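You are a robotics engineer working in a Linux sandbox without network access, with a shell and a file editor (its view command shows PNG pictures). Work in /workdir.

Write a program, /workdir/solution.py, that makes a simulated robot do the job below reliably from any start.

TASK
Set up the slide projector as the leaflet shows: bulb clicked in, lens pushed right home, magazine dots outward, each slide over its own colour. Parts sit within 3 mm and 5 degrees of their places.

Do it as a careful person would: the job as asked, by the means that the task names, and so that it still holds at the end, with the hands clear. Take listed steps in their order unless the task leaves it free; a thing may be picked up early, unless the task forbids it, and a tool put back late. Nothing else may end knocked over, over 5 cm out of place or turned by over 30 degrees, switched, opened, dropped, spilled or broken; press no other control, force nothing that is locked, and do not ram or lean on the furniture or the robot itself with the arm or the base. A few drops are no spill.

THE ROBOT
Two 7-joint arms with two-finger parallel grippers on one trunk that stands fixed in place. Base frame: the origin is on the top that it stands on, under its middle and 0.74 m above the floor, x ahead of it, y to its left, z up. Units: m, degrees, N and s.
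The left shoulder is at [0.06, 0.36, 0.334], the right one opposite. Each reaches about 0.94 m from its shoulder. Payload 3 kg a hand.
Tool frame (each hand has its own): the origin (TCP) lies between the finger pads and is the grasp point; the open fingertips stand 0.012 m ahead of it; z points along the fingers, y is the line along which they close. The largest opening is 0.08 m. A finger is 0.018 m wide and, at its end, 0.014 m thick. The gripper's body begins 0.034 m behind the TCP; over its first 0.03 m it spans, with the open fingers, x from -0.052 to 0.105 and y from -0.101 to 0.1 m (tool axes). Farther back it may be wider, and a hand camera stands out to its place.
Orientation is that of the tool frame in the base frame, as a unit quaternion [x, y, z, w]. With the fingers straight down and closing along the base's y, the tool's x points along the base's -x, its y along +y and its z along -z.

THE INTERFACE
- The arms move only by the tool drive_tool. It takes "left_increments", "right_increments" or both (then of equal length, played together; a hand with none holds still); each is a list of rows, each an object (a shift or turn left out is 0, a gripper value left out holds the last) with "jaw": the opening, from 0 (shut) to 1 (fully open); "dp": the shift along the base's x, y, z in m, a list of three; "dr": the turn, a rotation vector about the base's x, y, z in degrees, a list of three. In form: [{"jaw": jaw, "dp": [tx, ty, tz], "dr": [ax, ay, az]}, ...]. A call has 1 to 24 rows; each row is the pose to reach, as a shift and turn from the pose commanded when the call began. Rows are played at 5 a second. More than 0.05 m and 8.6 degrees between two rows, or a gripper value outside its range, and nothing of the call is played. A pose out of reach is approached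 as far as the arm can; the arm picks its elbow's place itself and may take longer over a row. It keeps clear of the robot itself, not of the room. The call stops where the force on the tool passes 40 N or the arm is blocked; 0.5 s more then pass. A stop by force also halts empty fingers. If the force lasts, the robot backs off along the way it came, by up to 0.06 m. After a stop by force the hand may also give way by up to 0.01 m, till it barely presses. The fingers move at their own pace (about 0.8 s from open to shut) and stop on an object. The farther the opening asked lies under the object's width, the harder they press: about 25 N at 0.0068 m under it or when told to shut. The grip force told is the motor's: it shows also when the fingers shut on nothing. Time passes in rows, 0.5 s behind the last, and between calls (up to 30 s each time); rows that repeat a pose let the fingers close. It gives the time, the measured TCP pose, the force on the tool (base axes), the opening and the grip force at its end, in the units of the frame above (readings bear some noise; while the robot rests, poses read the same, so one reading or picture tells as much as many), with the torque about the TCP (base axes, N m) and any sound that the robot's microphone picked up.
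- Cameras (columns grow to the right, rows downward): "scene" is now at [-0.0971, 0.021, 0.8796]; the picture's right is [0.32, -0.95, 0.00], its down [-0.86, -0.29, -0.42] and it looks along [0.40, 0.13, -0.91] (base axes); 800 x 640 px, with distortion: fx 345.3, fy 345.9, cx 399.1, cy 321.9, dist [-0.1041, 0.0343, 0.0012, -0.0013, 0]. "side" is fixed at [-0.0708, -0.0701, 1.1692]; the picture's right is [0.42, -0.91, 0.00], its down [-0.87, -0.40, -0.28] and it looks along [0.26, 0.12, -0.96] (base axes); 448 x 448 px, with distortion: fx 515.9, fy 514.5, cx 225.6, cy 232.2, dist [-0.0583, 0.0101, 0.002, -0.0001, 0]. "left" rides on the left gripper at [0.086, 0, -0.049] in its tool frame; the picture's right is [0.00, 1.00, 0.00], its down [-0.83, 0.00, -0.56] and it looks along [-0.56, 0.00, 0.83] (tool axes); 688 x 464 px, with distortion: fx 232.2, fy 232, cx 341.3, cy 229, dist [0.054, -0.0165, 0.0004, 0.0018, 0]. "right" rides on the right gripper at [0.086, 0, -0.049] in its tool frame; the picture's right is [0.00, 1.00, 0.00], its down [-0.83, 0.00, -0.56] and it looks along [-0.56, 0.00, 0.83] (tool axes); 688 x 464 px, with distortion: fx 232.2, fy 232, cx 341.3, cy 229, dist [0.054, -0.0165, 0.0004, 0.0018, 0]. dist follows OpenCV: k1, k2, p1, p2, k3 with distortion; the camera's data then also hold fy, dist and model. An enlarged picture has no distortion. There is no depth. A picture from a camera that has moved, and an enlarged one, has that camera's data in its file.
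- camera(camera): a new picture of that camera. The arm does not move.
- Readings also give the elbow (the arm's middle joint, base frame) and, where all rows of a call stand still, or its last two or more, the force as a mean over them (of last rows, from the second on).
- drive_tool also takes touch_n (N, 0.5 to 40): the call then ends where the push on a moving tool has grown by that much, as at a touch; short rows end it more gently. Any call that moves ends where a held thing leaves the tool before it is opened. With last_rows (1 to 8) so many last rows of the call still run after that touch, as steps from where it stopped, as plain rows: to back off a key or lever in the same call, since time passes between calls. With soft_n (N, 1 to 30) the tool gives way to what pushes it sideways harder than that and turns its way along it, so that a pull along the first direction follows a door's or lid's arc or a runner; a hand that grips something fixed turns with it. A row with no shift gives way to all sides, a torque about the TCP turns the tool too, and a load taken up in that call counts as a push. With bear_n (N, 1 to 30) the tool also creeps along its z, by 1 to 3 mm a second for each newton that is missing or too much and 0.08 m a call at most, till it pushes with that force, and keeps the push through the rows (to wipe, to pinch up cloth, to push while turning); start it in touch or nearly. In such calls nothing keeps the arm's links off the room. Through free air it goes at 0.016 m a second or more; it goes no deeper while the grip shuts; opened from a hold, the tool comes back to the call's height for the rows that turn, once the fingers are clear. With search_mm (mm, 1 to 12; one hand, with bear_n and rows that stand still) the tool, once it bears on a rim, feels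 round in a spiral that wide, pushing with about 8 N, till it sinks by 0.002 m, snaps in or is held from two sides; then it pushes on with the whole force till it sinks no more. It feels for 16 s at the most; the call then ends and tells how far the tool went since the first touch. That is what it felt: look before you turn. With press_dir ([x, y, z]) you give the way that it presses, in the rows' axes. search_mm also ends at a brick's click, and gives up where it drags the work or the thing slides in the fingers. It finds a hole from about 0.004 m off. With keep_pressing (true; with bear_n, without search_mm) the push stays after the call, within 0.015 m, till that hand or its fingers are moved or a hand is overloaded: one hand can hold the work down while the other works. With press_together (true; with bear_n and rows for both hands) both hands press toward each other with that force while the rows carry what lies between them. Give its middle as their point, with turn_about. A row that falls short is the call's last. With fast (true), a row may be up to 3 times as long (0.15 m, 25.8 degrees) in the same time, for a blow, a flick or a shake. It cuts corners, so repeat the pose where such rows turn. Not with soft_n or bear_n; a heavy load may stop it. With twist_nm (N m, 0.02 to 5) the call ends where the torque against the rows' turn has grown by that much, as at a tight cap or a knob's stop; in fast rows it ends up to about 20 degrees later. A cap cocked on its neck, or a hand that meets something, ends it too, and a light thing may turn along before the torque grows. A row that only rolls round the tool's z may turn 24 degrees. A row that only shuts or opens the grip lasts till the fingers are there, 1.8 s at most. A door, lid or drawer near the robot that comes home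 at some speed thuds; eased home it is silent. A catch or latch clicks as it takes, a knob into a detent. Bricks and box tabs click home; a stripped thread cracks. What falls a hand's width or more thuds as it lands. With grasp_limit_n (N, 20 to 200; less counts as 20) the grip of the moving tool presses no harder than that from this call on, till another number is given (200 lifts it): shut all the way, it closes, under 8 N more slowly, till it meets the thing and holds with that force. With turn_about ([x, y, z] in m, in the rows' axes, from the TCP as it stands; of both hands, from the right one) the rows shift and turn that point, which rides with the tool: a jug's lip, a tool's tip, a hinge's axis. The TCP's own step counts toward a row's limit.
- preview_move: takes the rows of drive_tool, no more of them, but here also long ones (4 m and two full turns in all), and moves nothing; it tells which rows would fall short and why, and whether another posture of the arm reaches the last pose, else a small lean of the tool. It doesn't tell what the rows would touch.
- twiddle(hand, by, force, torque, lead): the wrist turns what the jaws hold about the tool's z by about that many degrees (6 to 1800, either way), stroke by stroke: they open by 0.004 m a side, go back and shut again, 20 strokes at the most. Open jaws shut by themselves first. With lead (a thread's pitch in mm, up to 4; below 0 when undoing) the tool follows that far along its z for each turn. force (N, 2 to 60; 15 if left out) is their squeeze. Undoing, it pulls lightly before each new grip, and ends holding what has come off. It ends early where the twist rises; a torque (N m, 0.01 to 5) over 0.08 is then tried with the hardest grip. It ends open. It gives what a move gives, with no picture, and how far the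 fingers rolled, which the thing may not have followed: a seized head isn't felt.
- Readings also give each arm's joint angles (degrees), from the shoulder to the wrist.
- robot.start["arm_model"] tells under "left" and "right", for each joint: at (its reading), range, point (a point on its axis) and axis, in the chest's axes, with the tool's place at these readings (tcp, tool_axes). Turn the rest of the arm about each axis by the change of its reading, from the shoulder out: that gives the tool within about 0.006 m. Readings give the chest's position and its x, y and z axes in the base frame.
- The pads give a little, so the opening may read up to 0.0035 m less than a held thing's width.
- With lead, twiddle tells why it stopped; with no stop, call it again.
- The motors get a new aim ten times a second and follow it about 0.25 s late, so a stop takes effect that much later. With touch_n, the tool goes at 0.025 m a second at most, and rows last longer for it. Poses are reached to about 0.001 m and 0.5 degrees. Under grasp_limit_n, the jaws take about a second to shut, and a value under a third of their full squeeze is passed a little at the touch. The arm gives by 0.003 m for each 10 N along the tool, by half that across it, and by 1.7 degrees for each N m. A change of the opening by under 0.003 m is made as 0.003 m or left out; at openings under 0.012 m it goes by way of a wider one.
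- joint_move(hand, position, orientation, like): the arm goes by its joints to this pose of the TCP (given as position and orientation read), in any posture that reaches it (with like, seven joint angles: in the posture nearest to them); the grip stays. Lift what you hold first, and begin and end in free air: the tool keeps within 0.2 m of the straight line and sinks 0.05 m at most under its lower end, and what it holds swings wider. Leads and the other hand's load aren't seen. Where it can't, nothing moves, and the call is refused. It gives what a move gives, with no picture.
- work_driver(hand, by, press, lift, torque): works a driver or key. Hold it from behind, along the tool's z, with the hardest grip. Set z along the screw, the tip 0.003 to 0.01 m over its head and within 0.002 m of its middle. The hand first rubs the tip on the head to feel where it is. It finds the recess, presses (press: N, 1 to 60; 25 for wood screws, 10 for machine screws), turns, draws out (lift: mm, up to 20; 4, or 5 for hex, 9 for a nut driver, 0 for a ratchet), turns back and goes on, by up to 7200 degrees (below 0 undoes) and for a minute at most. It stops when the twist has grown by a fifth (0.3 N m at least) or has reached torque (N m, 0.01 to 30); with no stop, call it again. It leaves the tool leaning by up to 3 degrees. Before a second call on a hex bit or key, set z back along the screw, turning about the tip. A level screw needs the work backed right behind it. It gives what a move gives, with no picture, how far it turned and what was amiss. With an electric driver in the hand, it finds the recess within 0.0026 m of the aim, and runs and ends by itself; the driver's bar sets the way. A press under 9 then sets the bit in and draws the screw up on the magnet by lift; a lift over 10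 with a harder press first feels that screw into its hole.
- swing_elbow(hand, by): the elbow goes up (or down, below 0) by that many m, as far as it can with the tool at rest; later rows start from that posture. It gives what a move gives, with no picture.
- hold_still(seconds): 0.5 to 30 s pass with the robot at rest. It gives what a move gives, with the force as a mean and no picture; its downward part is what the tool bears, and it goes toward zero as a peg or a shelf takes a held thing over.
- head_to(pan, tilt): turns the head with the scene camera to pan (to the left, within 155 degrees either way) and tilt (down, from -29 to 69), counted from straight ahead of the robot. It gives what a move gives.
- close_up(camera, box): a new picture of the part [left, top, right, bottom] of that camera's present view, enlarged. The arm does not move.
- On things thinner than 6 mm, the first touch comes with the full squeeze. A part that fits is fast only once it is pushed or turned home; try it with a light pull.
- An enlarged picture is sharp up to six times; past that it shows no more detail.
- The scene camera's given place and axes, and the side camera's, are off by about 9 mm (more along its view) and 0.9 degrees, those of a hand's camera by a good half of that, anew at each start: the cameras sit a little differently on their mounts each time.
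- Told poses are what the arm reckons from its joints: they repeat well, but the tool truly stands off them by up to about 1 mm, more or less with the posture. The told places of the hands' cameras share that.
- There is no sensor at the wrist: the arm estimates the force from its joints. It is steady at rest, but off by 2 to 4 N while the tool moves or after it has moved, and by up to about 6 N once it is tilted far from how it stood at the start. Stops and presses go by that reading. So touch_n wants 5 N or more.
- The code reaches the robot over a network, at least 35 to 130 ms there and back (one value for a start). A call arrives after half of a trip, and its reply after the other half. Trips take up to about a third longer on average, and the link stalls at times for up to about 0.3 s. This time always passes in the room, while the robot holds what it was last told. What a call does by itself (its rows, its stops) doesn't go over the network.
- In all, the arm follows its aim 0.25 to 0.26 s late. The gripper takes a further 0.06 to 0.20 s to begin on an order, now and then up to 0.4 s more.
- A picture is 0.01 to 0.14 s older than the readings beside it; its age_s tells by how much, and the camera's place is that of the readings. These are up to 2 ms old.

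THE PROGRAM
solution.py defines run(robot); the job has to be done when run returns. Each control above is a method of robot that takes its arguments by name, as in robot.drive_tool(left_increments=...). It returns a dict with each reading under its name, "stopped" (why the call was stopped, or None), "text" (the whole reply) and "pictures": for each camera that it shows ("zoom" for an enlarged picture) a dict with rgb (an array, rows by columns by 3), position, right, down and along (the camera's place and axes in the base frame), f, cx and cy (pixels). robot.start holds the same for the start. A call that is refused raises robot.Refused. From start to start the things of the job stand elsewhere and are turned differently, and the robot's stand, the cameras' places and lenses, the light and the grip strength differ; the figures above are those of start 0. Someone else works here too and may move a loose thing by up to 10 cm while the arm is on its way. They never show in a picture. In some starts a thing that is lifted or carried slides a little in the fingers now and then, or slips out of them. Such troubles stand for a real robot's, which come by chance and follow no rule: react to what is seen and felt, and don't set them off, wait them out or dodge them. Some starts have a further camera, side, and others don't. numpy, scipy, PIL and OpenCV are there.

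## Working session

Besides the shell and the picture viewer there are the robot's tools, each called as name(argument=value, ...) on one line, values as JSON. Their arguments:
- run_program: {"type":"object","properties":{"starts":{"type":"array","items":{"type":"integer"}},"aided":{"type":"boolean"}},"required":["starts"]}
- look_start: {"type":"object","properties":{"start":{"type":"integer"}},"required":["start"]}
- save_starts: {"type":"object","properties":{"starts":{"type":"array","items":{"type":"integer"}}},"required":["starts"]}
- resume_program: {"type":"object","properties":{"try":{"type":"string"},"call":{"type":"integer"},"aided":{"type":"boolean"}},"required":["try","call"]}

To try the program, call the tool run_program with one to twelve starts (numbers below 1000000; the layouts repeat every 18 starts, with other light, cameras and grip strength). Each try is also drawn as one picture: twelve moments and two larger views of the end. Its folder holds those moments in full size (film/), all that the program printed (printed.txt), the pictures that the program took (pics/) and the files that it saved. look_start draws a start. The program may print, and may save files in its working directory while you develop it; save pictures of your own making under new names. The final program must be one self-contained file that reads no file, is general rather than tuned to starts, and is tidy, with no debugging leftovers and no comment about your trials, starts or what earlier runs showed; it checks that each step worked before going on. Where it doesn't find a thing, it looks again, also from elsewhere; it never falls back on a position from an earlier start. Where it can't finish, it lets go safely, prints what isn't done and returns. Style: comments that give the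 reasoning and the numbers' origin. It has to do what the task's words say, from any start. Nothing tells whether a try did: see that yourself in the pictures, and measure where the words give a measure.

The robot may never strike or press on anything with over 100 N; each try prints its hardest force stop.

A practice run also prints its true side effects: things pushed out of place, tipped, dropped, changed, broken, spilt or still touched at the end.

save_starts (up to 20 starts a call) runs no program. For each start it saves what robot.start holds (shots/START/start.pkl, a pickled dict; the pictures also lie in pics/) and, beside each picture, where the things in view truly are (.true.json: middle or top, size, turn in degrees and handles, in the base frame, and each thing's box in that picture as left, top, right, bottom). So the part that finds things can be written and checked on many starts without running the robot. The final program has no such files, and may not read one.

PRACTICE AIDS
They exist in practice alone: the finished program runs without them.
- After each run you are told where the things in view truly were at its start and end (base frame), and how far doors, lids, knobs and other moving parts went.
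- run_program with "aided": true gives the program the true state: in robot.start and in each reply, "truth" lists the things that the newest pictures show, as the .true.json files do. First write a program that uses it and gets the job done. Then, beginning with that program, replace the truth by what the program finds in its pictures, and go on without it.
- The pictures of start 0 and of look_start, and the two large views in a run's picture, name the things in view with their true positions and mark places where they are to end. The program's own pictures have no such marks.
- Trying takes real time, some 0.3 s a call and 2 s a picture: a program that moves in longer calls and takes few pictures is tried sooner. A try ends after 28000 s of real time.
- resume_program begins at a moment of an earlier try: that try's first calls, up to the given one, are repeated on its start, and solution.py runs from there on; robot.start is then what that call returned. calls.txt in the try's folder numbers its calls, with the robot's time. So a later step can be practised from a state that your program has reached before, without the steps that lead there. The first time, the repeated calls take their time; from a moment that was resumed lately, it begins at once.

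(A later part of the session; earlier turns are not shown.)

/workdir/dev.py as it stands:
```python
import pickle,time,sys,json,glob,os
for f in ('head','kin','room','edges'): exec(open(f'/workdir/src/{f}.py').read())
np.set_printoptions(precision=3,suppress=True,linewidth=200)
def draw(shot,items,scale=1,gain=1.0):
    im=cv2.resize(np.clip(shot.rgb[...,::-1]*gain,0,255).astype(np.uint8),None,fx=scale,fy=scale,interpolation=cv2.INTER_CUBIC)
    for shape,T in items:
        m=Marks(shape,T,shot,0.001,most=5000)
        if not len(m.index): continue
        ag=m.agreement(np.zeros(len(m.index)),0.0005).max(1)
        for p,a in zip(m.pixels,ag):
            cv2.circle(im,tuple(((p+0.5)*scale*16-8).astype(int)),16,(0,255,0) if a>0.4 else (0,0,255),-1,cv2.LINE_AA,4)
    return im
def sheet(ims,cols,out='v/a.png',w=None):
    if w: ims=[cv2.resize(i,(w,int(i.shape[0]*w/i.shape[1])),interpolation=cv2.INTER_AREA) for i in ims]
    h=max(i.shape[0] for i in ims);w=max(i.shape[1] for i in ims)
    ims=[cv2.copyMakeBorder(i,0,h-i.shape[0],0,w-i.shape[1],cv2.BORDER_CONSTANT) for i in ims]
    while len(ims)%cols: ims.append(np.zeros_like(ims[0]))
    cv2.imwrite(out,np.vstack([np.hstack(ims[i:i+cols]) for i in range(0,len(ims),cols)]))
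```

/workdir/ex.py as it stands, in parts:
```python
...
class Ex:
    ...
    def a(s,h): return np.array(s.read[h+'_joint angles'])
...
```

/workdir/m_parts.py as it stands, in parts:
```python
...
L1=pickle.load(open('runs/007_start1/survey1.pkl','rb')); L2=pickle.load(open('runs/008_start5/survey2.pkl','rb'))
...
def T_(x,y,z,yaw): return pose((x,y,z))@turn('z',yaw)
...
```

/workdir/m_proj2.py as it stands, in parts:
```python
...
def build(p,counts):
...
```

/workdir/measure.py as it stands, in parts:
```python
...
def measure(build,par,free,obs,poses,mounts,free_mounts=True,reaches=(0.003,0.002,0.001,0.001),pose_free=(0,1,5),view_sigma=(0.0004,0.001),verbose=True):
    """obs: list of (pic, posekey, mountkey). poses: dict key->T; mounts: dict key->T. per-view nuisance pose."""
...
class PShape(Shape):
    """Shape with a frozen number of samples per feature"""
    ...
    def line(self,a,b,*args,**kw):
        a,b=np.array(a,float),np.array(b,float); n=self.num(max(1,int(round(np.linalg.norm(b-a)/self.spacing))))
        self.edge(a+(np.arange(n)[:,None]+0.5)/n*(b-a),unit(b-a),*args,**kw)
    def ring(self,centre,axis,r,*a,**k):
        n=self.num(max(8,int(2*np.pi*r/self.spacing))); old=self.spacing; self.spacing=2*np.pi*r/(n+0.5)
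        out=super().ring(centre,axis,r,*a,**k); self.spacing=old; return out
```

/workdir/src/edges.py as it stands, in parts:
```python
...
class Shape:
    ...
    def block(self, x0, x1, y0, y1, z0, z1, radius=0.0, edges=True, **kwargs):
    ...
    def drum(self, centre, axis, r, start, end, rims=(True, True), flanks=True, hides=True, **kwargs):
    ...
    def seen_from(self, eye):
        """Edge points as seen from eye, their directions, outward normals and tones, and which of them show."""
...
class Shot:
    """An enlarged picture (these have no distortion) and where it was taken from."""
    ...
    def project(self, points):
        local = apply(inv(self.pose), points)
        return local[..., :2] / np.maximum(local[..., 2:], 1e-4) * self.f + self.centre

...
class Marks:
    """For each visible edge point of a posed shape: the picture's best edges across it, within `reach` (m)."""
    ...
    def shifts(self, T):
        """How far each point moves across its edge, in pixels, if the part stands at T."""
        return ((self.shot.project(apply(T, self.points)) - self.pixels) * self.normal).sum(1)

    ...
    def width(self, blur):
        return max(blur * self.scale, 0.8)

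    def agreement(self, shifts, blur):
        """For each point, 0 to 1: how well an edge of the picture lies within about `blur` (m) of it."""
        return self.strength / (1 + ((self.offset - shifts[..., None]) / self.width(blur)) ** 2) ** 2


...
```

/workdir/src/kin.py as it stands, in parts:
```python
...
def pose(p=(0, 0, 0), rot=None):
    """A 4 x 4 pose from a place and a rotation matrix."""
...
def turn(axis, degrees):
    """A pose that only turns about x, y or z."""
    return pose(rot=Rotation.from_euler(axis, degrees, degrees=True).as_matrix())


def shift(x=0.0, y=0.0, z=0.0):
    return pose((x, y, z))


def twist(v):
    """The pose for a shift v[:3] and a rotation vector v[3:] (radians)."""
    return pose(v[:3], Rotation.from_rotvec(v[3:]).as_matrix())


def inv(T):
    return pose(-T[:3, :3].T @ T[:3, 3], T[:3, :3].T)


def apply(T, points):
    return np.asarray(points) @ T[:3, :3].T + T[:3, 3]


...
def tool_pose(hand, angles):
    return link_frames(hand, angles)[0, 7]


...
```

View /workdir/v/a.png

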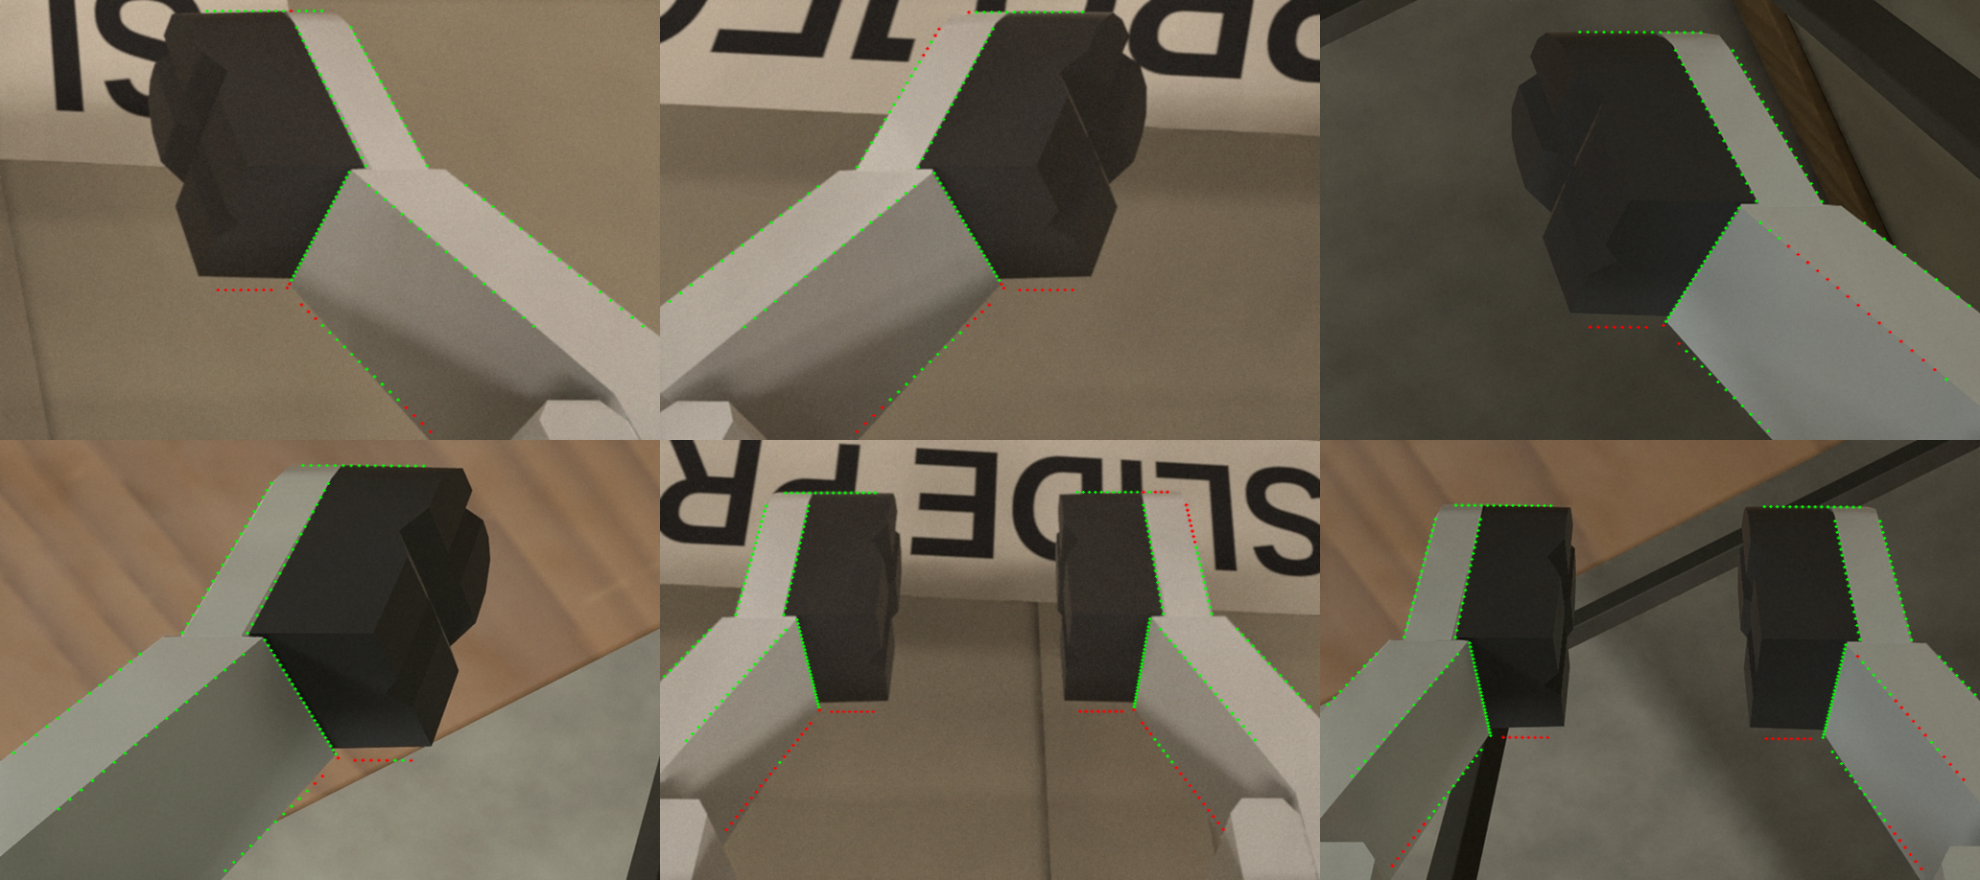

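```bash
cd /workdir && cat > t9.py <<'EOF'
from dev import *
def show(T): return np.r_[T[:3,3]*1000,np.degrees(Rotation.from_matrix(T[:3,:3]).as_rotvec())]
for f in ('runs/007_start1/survey1.pkl','runs/008_start5/survey2.pkl'):
    L=pickle.load(open(f,'rb'))
    for h in('left','right'):
        X=np.array([show(inv(l['tool'])@Shot(l['pic']).told) for l in L if l['hand']==h])
        print(f,h,X.mean(0),X.std(0))
print({k:v for k,v in L[3]['pic'].items() if k!='rgb'})
for s in (0,1,2,3,4,5,6):
    d=pickle.load(open(f'shots/{s}/start.pkl','rb'))
    for h in('left','right'):
        T=pose(d[h+'_position'],Rotation.from_quat(d[h+'_orientation']).as_matrix())
        print(s,h,show(inv(T)@Shot(d['pictures'][h]).told),d['pictures'][h]['f'],d['pictures'][h]['cx'],d['pictures'][h]['cy'])
EOF
python3 t9.py
```

```text
runs/007_start1/survey1.pkl left [ 87.014  -0.712 -49.601 -26.843 -26.752  87.04 ] [0.681 0.773 0.879 0.075 0.08  0.068]
runs/007_start1/survey1.pkl right [ 86.217   0.049 -48.686 -26.835 -26.773  87.057] [0.51  0.451 0.309 0.071 0.086 0.054]
runs/008_start5/survey2.pkl left [ 85.752   0.126 -50.311 -26.834 -26.8    87.139] [0.877 0.953 0.392 0.022 0.053 0.052]
runs/008_start5/survey2.pkl right [ 85.904   0.444 -48.635 -26.782 -26.819  87.083] [0.29  0.369 0.396 0.048 0.044 0.044]
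{'position': array([ 0.501, -0.55 ,  0.249]), 'right': array([ 0.864, -0.503, -0.003]), 'down': array([-0.488, -0.838,  0.244]), 'along': array([-0.125, -0.209, -0.97 ]), 'f': 1085.6, 'cx': -234.7, 'cy': -320.6, 'age_s': 0.016}
0 left [ 85.9    -1.2   -50.3   -26.842 -26.774  87.037] 232.2 341.3 229.0
0 right [ 86.7    -0.703 -48.702 -26.74  -26.766  87.043] 232.2 341.3 229.0
1 left [ 86.702  -1.127 -50.3   -26.841 -26.702  87.127] 232.2 341.3 229.0
1 right [ 86.6    -0.4   -48.7   -26.857 -26.718  87.067] 232.2 341.3 229.0
2 left [ 85.998   1.072 -49.9   -26.81  -26.782  87.02 ] 232.2 341.3 229.0
2 right [ 85.4     0.3   -49.    -26.807 -26.731  86.937] 232.2 341.3 229.0
3 left [ 87.4    -0.2   -50.2   -26.837 -26.745  87.06 ] 232.2 341.3 229.0
3 right [ 86.701   0.527 -48.8   -26.869 -26.757  87.014] 232.2 341.3 229.0
4 left [ 85.8     1.3   -50.3   -26.813 -26.728  87.058] 232.2 341.3 229.0
4 right [ 85.6     0.3   -48.8   -26.85  -26.769  87.056] 232.2 341.3 229.0
5 left [ 84.998   0.87  -50.5   -26.833 -26.797  87.167] 232.2 341.3 229.0
5 right [ 85.597  -0.2   -48.529 -26.835 -26.826  87.066] 232.2 341.3 229.0
6 left [ 85.1     1.    -50.6   -26.874 -26.836  87.   ] 232.2 341.3 229.0
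6 right [ 85.1     0.    -48.7   -26.879 -26.769  87.027] 232.2 341.3 229.0
```

```bash
cd /workdir && cat > t9.py <<'EOF'
import re
src=open('m_proj2.py').read().split('obs=[]')[0]
exec(src)
par,poses,mounts=pickle.load(open('m_proj2.pkl','rb'))
def show(T): return np.r_[T[:3,3]*1000,np.degrees(Rotation.from_matrix(T[:3,:3]).as_rotvec())]
C=pose((0.086, 0, -0.049), np.array([[0, 1, 0], [-0.8274, 0, -0.5616], [-0.5616, 0, 0.8274]]).T)
sh=build(par,None)
from scipy.optimize import least_squares
for n,f in ((1,'runs/007_start1/survey1.pkl'),(5,'runs/008_start5/survey2.pkl')):
  L=pickle.load(open(f,'rb'))
  for h in('left','right'):
    V=[l for l in L if l['tag'] in('proj',) and l['hand']==h]
    if not V: continue
    D=[]
    for l in V:
        s=Shot(l['pic'],mounts[(n,h)]); T,fo,_=fit(sh,poses[n],[s],[.005]*3+[2]*3,0.002)
        true=poses[n]@inv(T)@s.pose
        A={'cam':s.told,'tool':l['tool']@C,'fk':tool_pose(h,l['angles'])@C}
        D.append((true,A))
        print(n,h,'%.2f'%fo,'cam-tool (base)',(A['cam']-A['tool'])[:3,3]*1000,'fk-tool',(A['fk']-A['tool'])[:3,3]*1000,'true-cam',(true-s.pose)[:3,3]*1000,l['tool'][:3,3])
    for k in('cam','tool','fk'):
        def res(x):
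            out=[]
            for true,A in D:
                E=inv(poses[n])@twist(np.r_[x[6:8],0,0,0,x[8]])@A[k]@twist(x[:6])@inv(true)@poses[n]@shift(z=.06)
                out+=list((E[:3,3]-[0,0,.06])*1000)+list(Rotation.from_matrix(E[:3,:3]).as_rotvec()*200)
            return np.array(out)
        r=least_squares(res,np.zeros(9)); print('   ',k,np.sqrt((r.fun.reshape(-1,6)**2).mean(0)),show(twist(r.x[:6])),r.x[6:])
EOF
OMP_NUM_THREADS=1 python3 t9.py
```

```text
1 right 0.74 cam-tool (base) [-0.745 -0.131 -0.372] fk-tool [-0.19  -0.032  0.02 ] true-cam [0.077 0.307 0.38 ] [0.352 0.007 0.234]
1 right 0.69 cam-tool (base) [-0.491  0.211 -0.278] fk-tool [0.308 0.034 0.073] true-cam [-0.158  0.198  0.148] [ 0.336 -0.161  0.158]
1 right 0.64 cam-tool (base) [-0.685 -0.078 -0.277] fk-tool [ 0.277 -0.204  0.225] true-cam [-0.506 -0.16  -0.333] [0.3   0.166 0.178]
1 right 0.64 cam-tool (base) [-0.742  0.033 -0.258] fk-tool [-0.077 -0.068 -0.35 ] true-cam [-0.133 -0.121 -0.115] [0.227 0.105 0.22 ]
1 right 0.66 cam-tool (base) [-0.906  0.178 -0.501] fk-tool [-0.742  0.237 -0.081] true-cam [-0.091  0.135 -0.07 ] [0.2   0.015 0.235]
1 right 0.58 cam-tool (base) [-0.871 -0.168 -0.355] fk-tool [-0.082  0.251  0.215] true-cam [-0.317  0.243 -0.185] [ 0.171 -0.071  0.199]
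    cam [0.15  0.128 0.218 0.104 0.17  0.098] [ 1.523 -3.841  7.678 -0.152  0.137 -0.656] [-0.     0.    -0.001]
    tool [0.112 0.107 0.208 0.153 0.169 0.156] [ 1.593 -3.794  7.974 -0.197  0.151 -0.564] [-0.001 -0.     0.001]
    fk [0.375 0.309 0.389 0.051 0.185 0.133] [ 1.568 -3.649  8.066 -0.166  0.157 -0.541] [-0.001 -0.     0.002]
5 left 0.52 cam-tool (base) [1.175 0.95  1.498] fk-tool [-0.079  0.127  0.102] true-cam [-0.463 -0.122 -0.102] [ 0.285 -0.086  0.224]
5 left 0.52 cam-tool (base) [1.152 0.574 1.327] fk-tool [ 0.395 -0.039  0.457] true-cam [-0.059 -0.633  0.086] [ 0.221 -0.085  0.224]
5 left 0.53 cam-tool (base) [0.993 0.7   1.501] fk-tool [-0.328 -0.323  0.073] true-cam [ 0.03  -1.18  -0.012] [ 0.189 -0.03   0.224]
5 left 0.49 cam-tool (base) [0.773 0.719 1.319] fk-tool [-0.079  0.119  0.358] true-cam [ 0.16  -0.902  0.09 ] [0.353 0.085 0.186]
5 left 0.51 cam-tool (base) [1.04  0.671 1.607] fk-tool [-0.098 -0.032  0.345] true-cam [-0.511 -0.433  0.013] [0.222 0.082 0.218]
5 left 0.56 cam-tool (base) [0.857 0.813 1.481] fk-tool [-0.332  0.114 -0.06 ] true-cam [ 0.208 -0.715 -0.228] [ 0.342 -0.15   0.19 ]
    cam [0.253 0.231 0.158 0.15  0.185 0.127] [ 2.688  0.898 -2.651 -0.148 -0.207  0.187] [-0.    -0.    -0.001]
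    tool [0.089 0.133 0.136 0.195 0.257 0.18 ] [ 2.713  0.883 -4.026 -0.222 -0.183  0.106] [ 0.001  0.001 -0.004]
    fk [0.358 0.187 0.161 0.206 0.215 0.178] [ 2.512  0.974 -3.803 -0.23  -0.19   0.175] [ 0.001  0.001 -0.002]
5 right 0.61 cam-tool (base) [ 0.456 -0.179 -0.072] fk-tool [ 0.007 -0.118 -0.113] true-cam [ 0.531  0.514 -0.205] [ 0.318 -0.03   0.224]
5 right 0.61 cam-tool (base) [ 0.722 -0.253 -0.321] fk-tool [ 0.007 -0.349 -0.033] true-cam [-0.362  0.754  0.154] [ 0.285 -0.086  0.224]
5 right 0.61 cam-tool (base) [ 0.863 -0.449 -0.33 ] fk-tool [ 0.181 -0.43  -0.154] true-cam [-0.255  1.005 -0.001] [ 0.221 -0.085  0.225]
5 right 0.56 cam-tool (base) [ 0.762 -0.141 -0.318] fk-tool [0.109 0.45  0.29 ] true-cam [0.08  0.507 0.109] [0.236 0.027 0.246]
5 right 0.65 cam-tool (base) [ 0.695 -0.064 -0.303] fk-tool [-0.414  0.317  0.271] true-cam [0.916 1.379 0.616] [ 0.197 -0.046  0.246]
5 right 0.68 cam-tool (base) [ 0.496  0.007 -0.437] fk-tool [-0.083  0.173 -0.011] true-cam [0.347 0.24  0.15 ] [ 0.341 -0.149  0.191]
    cam [0.227 0.278 0.161 0.206 0.121 0.124] [-0.605  1.28   0.477 -0.283 -0.077 -0.186] [0.    0.001 0.   ]
    tool [0.264 0.343 0.202 0.3   0.251 0.182] [-0.599  1.16   0.753 -0.311 -0.069 -0.171] [ 0.001  0.001 -0.001]
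    fk [0.289 0.429 0.217 0.231 0.169 0.174] [-0.719  0.913  0.728 -0.286 -0.09  -0.218] [ 0.001  0.001 -0.001]
```

```bash
cd /workdir && cat > m_fing.py <<'EOF'
from measure import *
L2=pickle.load(open('runs/008_start5/survey2.pkl','rb'));L1=pickle.load(open('runs/007_start1/survey1.pkl','rb'))
def P_(p): return type('P',(),p)
def tw(v): return twist(np.r_[np.array(v[:3])/1000,np.radians(v[3:])])
m0={(1,'right'):tw([1.593,-3.794,7.974,-0.197,0.151,-0.564]),(5,'left'):tw([2.713,0.883,-4.026,-0.222,-0.183,0.106]),(5,'right'):tw([-0.599,1.16,0.753,-0.311,-0.069,-0.171])}
C=pose((0.086, 0, -0.049), np.array([[0, 1, 0], [-0.8274, 0, -0.5616], [-0.5616, 0, 0.8274]]).T)
par=dict(px=9,y1=9.5,y2=14.4,z1=9.3,z0=-6.3,sy0=8,sy1=15.7,sl=0.65,sl1=0.65,pb=-6.2,fy=8,fl=0.65,t1=0,t2=0,sx=9.5)
def build(p,counts):
    p=P_(p); s=PShape(counts,0.7)
    X=np.array([1.,0,0]);Y=np.array([0,1.,0]);Z=np.array([0,0,1.])
    s.line((p.px,p.y1,-5),(p.px,p.y1+p.t1,7),X,X)
    s.line((p.px,p.y2,-5),(p.px,p.y2+p.t2,7),X,X)
    s.line((p.px,1.5,p.z1),(p.px,12.5,p.z1),X,X)
    s.line((-p.px,1.5,p.pb),(-p.px,6.5,p.pb),X,X)
    s.line((8,p.sy0,p.z0),(-8,p.sy0,p.z0),X,X)
    s.line((p.sx,p.sy1+p.sl1,p.z0-1),(p.sx,p.sy1+p.sl1*14,p.z0-14),X,X)
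    s.line((p.sx,p.sy0+p.sl,p.z0-1),(p.sx,p.sy0+p.sl*12,p.z0-12),X,X)
    s.line((-p.sx,p.fy+p.fl,p.z0-1),(-p.sx,p.fy+p.fl*12,p.z0-12),X,X)
    return s
def full(p,counts,w):
    base=build(p,counts); s=PShape(None); s.counts=base.counts
    for g in(1,-1):
        for r in base.rows:
            r=r.copy(); r[:,1]+=w/2
            if g<0: r[:,1:12:3]*=-1
            s.rows.append(r)
    return s
shots=[(l,Shot(l['pic']),(n,l['hand'])) for n,L in((1,L1),(5,L2)) for l in L if l['tag'][:4]=='fing' and l['width']>0.01]
mk=list(m0); mo={k:m0[k].copy() for k in mk}
free=[k for k in par if k!='px']
def show(T): return np.r_[T[:3,3]*1000,np.degrees(Rotation.from_matrix(T[:3,:3]).as_rotvec())]
def vec(T): return np.r_[T[:3,3],Rotation.from_matrix(T[:3,:3]).as_rotvec()]*1000
for reach in (0.002,0.001,0.0005,0.0003,0.0003,0.0002):
    n=len(free)+6*len(mk); rows=[]
    for l,s,k0 in shots:
        s.pose=C@mo[k0]; T=np.eye(4)
        sh=full(par,None,l['width']); M=Marks(sh,T,s,reach); J=np.zeros((len(M.index),n))
        for i,k in enumerate(free):
            q={**par,k:par[k]+0.05}
            P=full(q,sh.counts,l['width']).seen_from(apply(inv(T),s.eye))[0][M.index]
            J[:,i]=((s.project(apply(T,P))-M.pixels)*M.normal).sum(1)/0.05
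        o=len(free)+6*mk.index(k0); J[:,o:o+6]=np.stack([M.shifts(s.pose@twist(-d*1e-5)@inv(s.pose)@T)*1e5 for d in np.eye(6)],1)*0.001
        rows.append((J,M))
    sig=np.r_[np.full(len(free),3.),np.tile([.15,.15,.25,.5,.5,.5],len(mk))]; x=np.zeros(n); x0=np.r_[np.zeros(len(free)),np.ravel([vec(inv(m0[k])@mo[k]) for k in mk])]
    for b in np.geomspace(reach*0.6,reach*0.2,8):
        H=np.diag(sig**-2.);g=-(x+x0)/sig**2
        for J,M in rows:
            u=J@x; w=M.agreement(u,b); pull=(w*(M.offset-u[:,None])).sum(1)/(w.sum(1)+1e-9); w=w.max(1)/M.width(0.0001)**2*0.05
            H+=(J.T*w)@J; g+=J.T@(w*pull)
        x+=np.linalg.solve(H,g)
    for i,k in enumerate(free): par[k]+=x[i]
    for j,h in enumerate(mk): mo[h]=mo[h]@twist(x[len(free)+6*j:][:6]*0.001)
print({k:round(float(v),2) for k,v in par.items()}); print(np.array([M.agreement(J@x,0.0001).max(1).mean() for J,M in rows]))
for h in mk: print(h,show(mo[h]),show(m0[h]),'tool diff',show(C@m0[h]@inv(mo[h])@inv(C)))
# finger-only calibration from scratch, one opening at a time
for k in mk:
  for w in sorted({l['width'] for l,s,k0 in shots if k0==k}):
    S=[s for l,s,k0 in shots if k0==k and l['width']==w]
    for s in S: s.pose=C.copy()
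    sh=full(par,None,w); T=np.eye(4)
    for reach in(0.008,0.001):
        T,f,v=fit(sh,T,S,[.006]*3+[.35]*3,reach,prior=np.eye(4),blur=0.0001)
    print(k,w,'%.2f'%f,show(T@C@m0[k]@inv(C)))
for l,s,k0 in shots: s.pose=C@mo[k0]
sheet([draw(s,[(full(par,None,l['width']),np.eye(4))]) for l,s,k in shots[:4]+shots[13:15]],3,w=660)
EOF
OMP_NUM_THREADS=1 python3 m_fing.py
```

```text
{'px': 9.0, 'y1': 9.3, 'y2': 14.26, 'z1': 9.51, 'z0': -5.99, 'sy0': 7.96, 'sy1': 15.43, 'sl': 0.62, 'sl1': 0.65, 'pb': -5.39, 'fy': 8.05, 'fl': 0.54, 't1': -0.01, 't2': -0.11, 'sx': 9.2}
[0.151 0.5   0.551 0.527 0.597 0.522 0.622 0.547 0.761 0.595 0.623 0.534 0.769 0.567 0.586 0.482 0.632 0.525 0.638]
(1, 'right') [ 1.594 -3.766  7.837 -0.202  0.15  -0.565] [ 1.593 -3.794  7.974 -0.197  0.151 -0.564] tool diff [-0.049 -0.001  0.136 -0.001  0.005  0.   ]
(5, 'left') [ 2.441  0.974 -4.232 -0.231 -0.198  0.124] [ 2.713  0.883 -4.026 -0.222 -0.183  0.106] tool diff [-0.032  0.309  0.234 -0.002  0.009 -0.023]
(5, 'right') [-0.42   0.975  0.967 -0.3   -0.066 -0.189] [-0.599  1.16   0.753 -0.311 -0.069 -0.171] tool diff [-0.041 -0.197 -0.297 -0.007 -0.011  0.016]
(1, 'right') 0.08 0.73 [-0.041  0.252  0.418 -0.096 -0.194 -0.325]
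(5, 'left') 0.02 0.70 [-0.039  0.305  0.251  0.098 -0.003  0.08 ]
(5, 'left') 0.04 0.77 [-0.05   0.338  0.241  0.12  -0.018  0.079]
(5, 'left') 0.06 0.77 [-0.06   0.374  0.263  0.137 -0.135  0.095]
(5, 'left') 0.0796 0.79 [-0.003  0.407  0.234  0.125 -0.196  0.078]
(5, 'left') 0.08 0.79 [-0.071  0.409  0.277  0.125 -0.204  0.079]
(5, 'right') 0.02 0.79 [ 0.054 -0.233 -0.39   0.053 -0.116  0.061]
(5, 'right') 0.04 0.84 [-0.06  -0.217 -0.34  -0.046 -0.052  0.056]
(5, 'right') 0.06 0.84 [-0.087 -0.21  -0.319 -0.055 -0.148  0.053]
(5, 'right') 0.0796 0.82 [-0.082 -0.208 -0.303 -0.07  -0.186  0.041]
(5, 'right') 0.08 0.83 [-0.115 -0.204 -0.282 -0.067 -0.19   0.045]
```

```bash
cd /workdir && cat > t9.py <<'EOF'
from dev import *
ims=[]
for s in range(18):
    p=pickle.load(open(f'shots/{s}/start.pkl','rb'))['pictures']['scene']
    u,v=np.meshgrid(np.arange(0.8,-0.8,-0.0025),np.arange(0.8,-0.2,-0.0025))
    P=np.stack([v,u,0*u+0.02],-1).reshape(-1,3)
    R=np.array([p['right'],p['down'],p['along']]); X=(P-p['position'])@R.T
    K=np.array([[p['f'],0,p['cx']],[0,p.get('fy',p['f']),p['cy']],[0,0,1]])
    px=cv2.projectPoints(X,np.zeros(3),np.zeros(3),K,np.array(p.get('dist',[0]*5),float))[0].reshape(u.shape+(2,)).astype('f4')
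    im=cv2.remap(np.ascontiguousarray(p['rgb'][...,::-1]),px[...,0],px[...,1],cv2.INTER_LINEAR); cv2.putText(im,str(s),(5,25),0,0.9,(0,255,255),2); ims.append(im)
sheet(ims,4,w=495)
EOF
python3 t9.py
```

```text
(no output)
```

View /workdir/v/a.png

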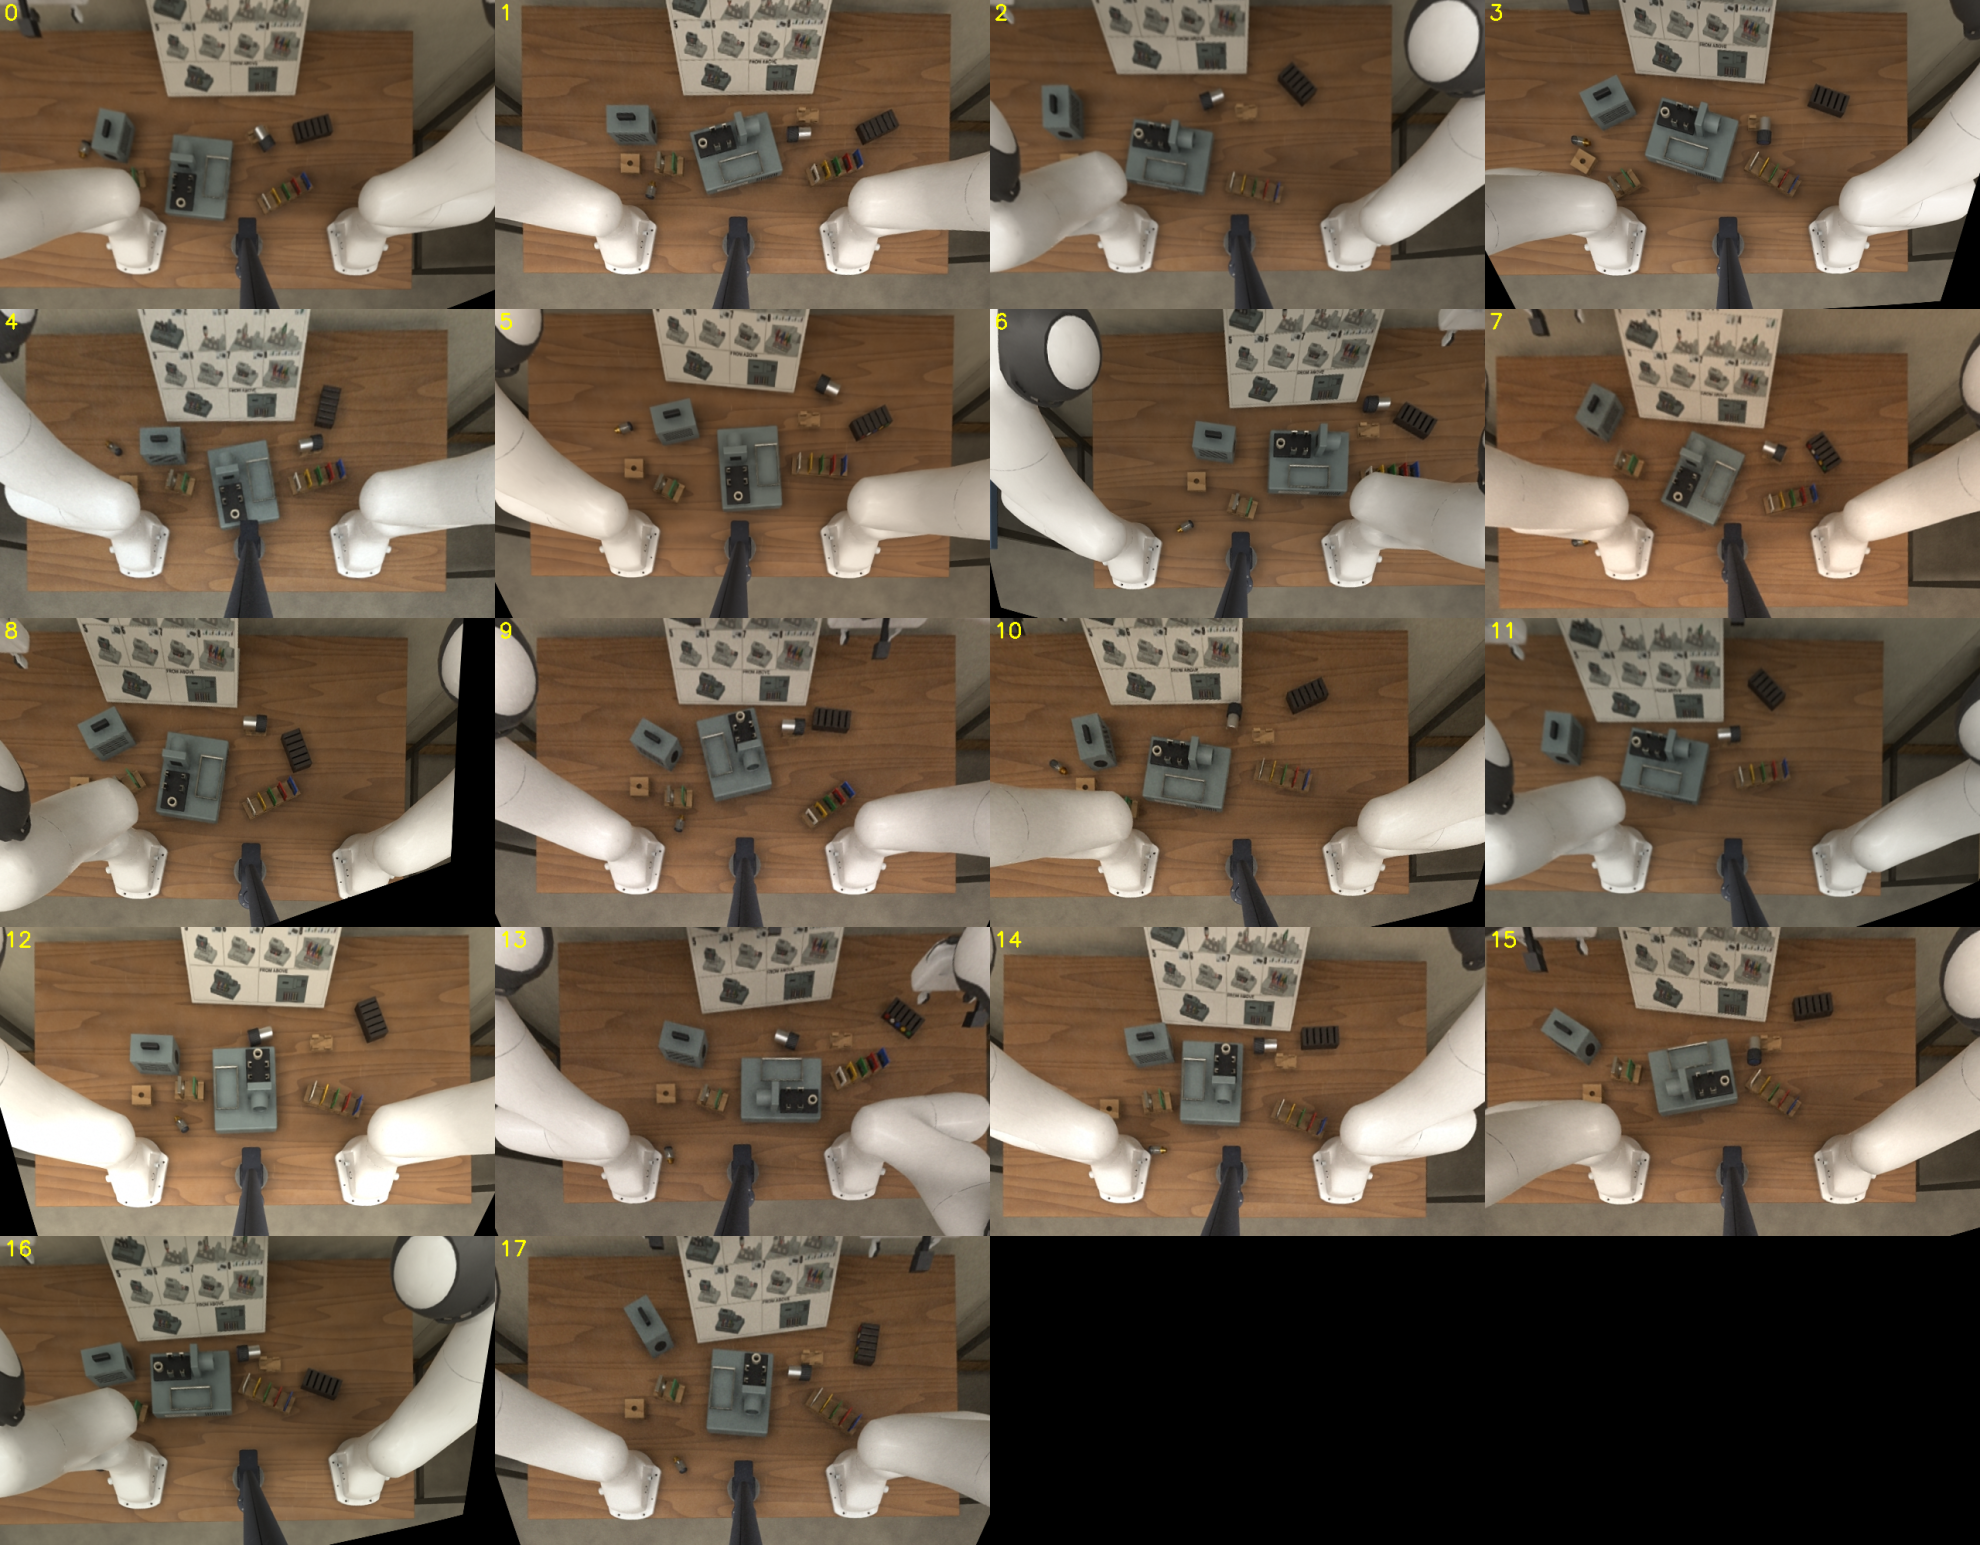

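```bash
cd /workdir && cat >> m_parts.py <<'EOF'
if which=='bulb':
    par=dict(z0=-28.5,rb=7.7,cb=1,z1=-18.5,rf=12,z2=-13.5,rg=14,z3=-9,z4=17.5,z5=28.5,rc=6,z6=22)
    def build(p,counts):
        p=P_(p); s=PShape(counts,1.0); c=np.zeros(3)
        s.drum(c,'z',p.rb,p.z0+p.cb,p.z1,rims=(1,0)); s.ring(c,'z',p.rb-p.cb,p.z0,(0,-1),(1,-1))
        s.drum(c,'z',p.rf,p.z1,p.z2)
        s.drum(c,'z',p.rg,p.z3,p.z6,rims=(0,0)); s.ring(c,'z',p.rg,p.z4,(1,0),(1,0))
        s.ring(c,'z',p.rg-p.rc,p.z5-p.rc,(1,0),(0,1),p.rc)
        return s
    obs=[(l['pic'],'m',(5,'left')) for l in L2 if l['tag']=='bulbp']
    best=None
    sh=build(par,None); S=[Shot(o[0],mounts[o[2]]) for o in obs]
    for yaw in range(0,360,15):
        T,f,v=fit(sh,T_(.39,.379,.014,yaw)@turn('y',90),S,[.001,.003,.003,8,2,0.01],0.005)
        if best is None or f>best[0]: best=(f,T,yaw)
    print(best)
    poses={'m':best[1]}
    par,shots=measure(build,par,[k for k in par if k not in('z0','z3','z6')],obs,poses,mounts,False,reaches=(0.002,0.0015,0.001,0.001,0.0007),pose_free=(0,1,2,3,4))
    sheet([draw(s,[(build(par,None),poses['m'])],gain=1.3) for s in shots],3,w=660)
if which=='glass':
    par=dict(t=5,w=26,h=56,r=0.5,t2=2.5,r2=0.7,pitch=22,rl=45,rw=30,rh=20,gr=19)
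    def build(p,counts):
        p=P_(p); s=PShape(counts)
        s.block(-p.pitch-p.t,-p.pitch+p.t,-p.w,p.w,4,p.h)
        s.block(p.pitch-p.t2,p.pitch+p.t2,-p.w,p.w,4,p.h,p.r2)
        for x,t in((-p.pitch,p.t),(p.pitch,p.t2)):
            for g in(1,-1): s.ring(np.array([x,0,30]),'x',p.gr,g*(t+0.2),(0,g),(0,g))
        s.block(-p.rl,p.rl,-p.rw,p.rw,0,p.rh)
        return s
    mounts=pickle.load(open('mounts.pkl','rb'))
    obs=[(l['pic'],'m',(5,'left')) for l in L2 if l['tag']=='lensc']+[(L1[29]['pic'],'n',(1,'left'))]
    poses={'m':T_(.1955,.233,0,-115),'n':T_(.255,.222,0,-93)}
    par,shots=measure(build,par,[k for k in par if k!='r'],obs,poses,mounts,False,reaches=(0.003,0.002,0.0015,0.001,0.001,0.0007))
    sheet([draw(s,[(build(par,None),poses[o[1]])],gain=1.3) for s,o in zip(shots,obs)],3,w=660)
EOF
sed -i 's/shot.rgb\[...,::-1\]\*gain/shot.rgb[...,::-1]*float(gain)/' dev.py
export OMP_NUM_THREADS=1; python3 m_parts.py bulb; cp v/a.png v/m1.png; python3 m_parts.py glass; cp v/a.png v/m2.png; python3 -c "
import cv2,numpy as np
cv2.imwrite('v/a.png',np.vstack([cv2.imread('v/m1.png'),cv2.imread('v/m2.png')]))"
```

```text
(np.float64(0.4535140127986276), array([[-0.004,  0.954,  0.3  ,  0.391],
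       [ 0.014,  0.3  , -0.954,  0.379],
       [-1.   ,  0.   , -0.015,  0.015],
       [ 0.   ,  0.   ,  0.   ,  1.   ]]), 285)
score [0.69 0.72 0.73 0.8  0.73]
rb=7.80(0.07), cb=0.92(0.12), z1=-17.65(0.11), rf=12.22(0.07), z2=-12.58(0.11), rg=13.90(0.06), z4=18.18(0.14), z5=26.63(0.34), rc=6.75(0.74)
m [390.955 379.703  14.974] [171.672  89.871  99.114]
(5, 'left') [ 2.437  1.08  -2.549] [-0.136 -0.202  0.261]
nuis rms [0.169 0.183 0.029 0.228 0.2   0.048]
score [0.73 0.66 0.84]
t=4.71(0.06), w=25.75(0.10), h=56.55(0.26), t2=2.28(0.11), r2=-0.18(0.46), pitch=22.08(0.07), rl=44.97(0.13), rw=29.83(0.11), rh=20.90(0.37), gr=20.26(0.15)
m [196.425 234.324   0.   ] [  -0.       0.    -115.023]
n [254.482 221.362   0.   ] [  0.      0.    -92.792]
(1, 'left') [-1.378  4.818 -4.331] [ 0.077 -0.617  0.091]
(5, 'left') [ 2.437  1.08  -2.549] [-0.136 -0.202  0.261]
nuis rms [0.215 0.369 0.196 0.446 0.204 0.057]
```

View /workdir/v/a.png

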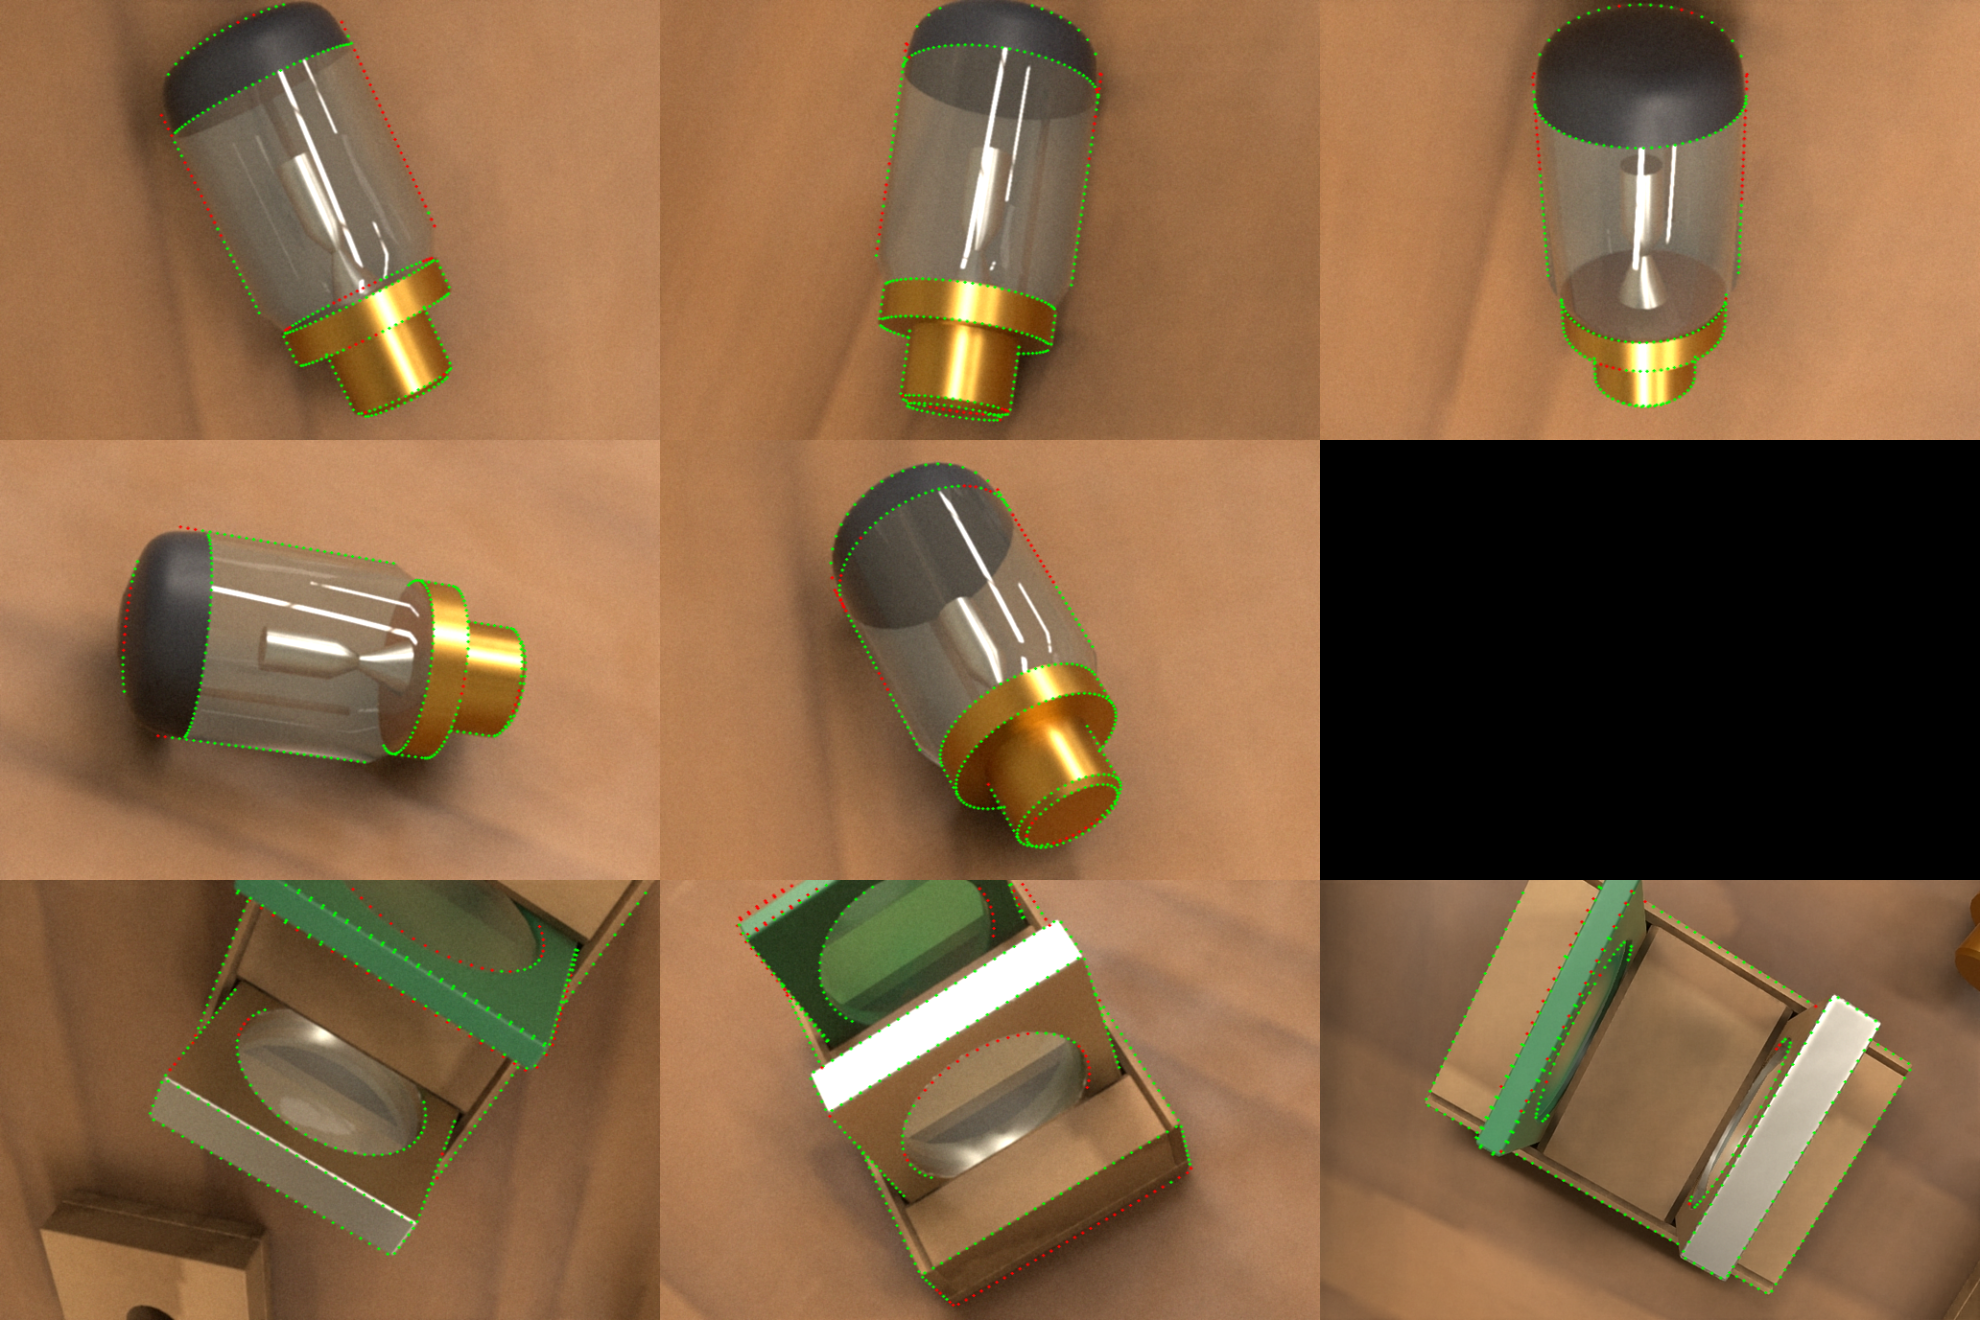

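```bash
cd /workdir && cat > t9.py <<'EOF'
from dev import *
L2=pickle.load(open('runs/008_start5/survey2.pkl','rb'));L1=pickle.load(open('runs/007_start1/survey1.pkl','rb'))
mounts=pickle.load(open('mounts.pkl','rb'))
def wire(im,s,pts,col=(0,255,0),k=1):
    cv2.polylines(im,[((s.project(np.array(pts)/1000)+.5)*k).astype(np.int32)],False,col,1,cv2.LINE_AA)
def circ(c,r): return [(c[0]+r*np.cos(a),c[1]+r*np.sin(a),c[2]) for a in np.linspace(0,2*np.pi,60)]
ims=[]
s=Shot(L2[46]['pic'],mounts[(5,'right')]); k=3
im=cv2.resize(s.rgb[...,::-1].copy(),None,fx=k,fy=k,interpolation=cv2.INTER_CUBIC)
for z in(0,50): wire(im,s,circ((0,0,z),45),k=k)
wire(im,s,[(x,y,100) for x,y in((60,25),(60,-25),(-70,-25),(-70,25),(60,25))],(0,255,255),k)
for z in range(0,600,100): wire(im,s,[(0,0,z),(-100,0,z)],(0,0,255),k)
wire(im,s,[(0,0,0),(0,0,600)],(0,0,255),k);wire(im,s,[(-100,0,0),(-100,0,600)],(0,0,255),k)
ims.append(im[:1200,650:1350])
for i in(47,48):
    s=Shot(L2[i]['pic'],mounts[(5,'right')]); im=s.rgb[...,::-1].copy()
    for z,r in((0,72),(50,68),(141,55)): wire(im,s,circ((60,360,z),r))
    wire(im,s,[(60+x,360+y,0) for x,y in((0,72),(-60,95),(-154,70),(-154,-70),(-60,-95),(0,-72))],(0,255,255))
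    ims.append(im)
s=Shot(L1[30]['pic'],mounts[(1,'left')]); im=s.rgb[...,::-1].copy()
for z,r in((0,72),(50,68),(141,55)): wire(im,s,circ((60,360,z),r))
wire(im,s,[(60+x,360+y,0) for x,y in((0,72),(-60,95),(-154,70),(-154,-70),(-60,-95),(0,-72))],(0,255,255))
right=np.vstack(ims[1:]+[im])[:1200]
cv2.imwrite('v/a.png',np.hstack([ims[0],right]))
EOF
python3 t9.py
```

```text
(no output)
```

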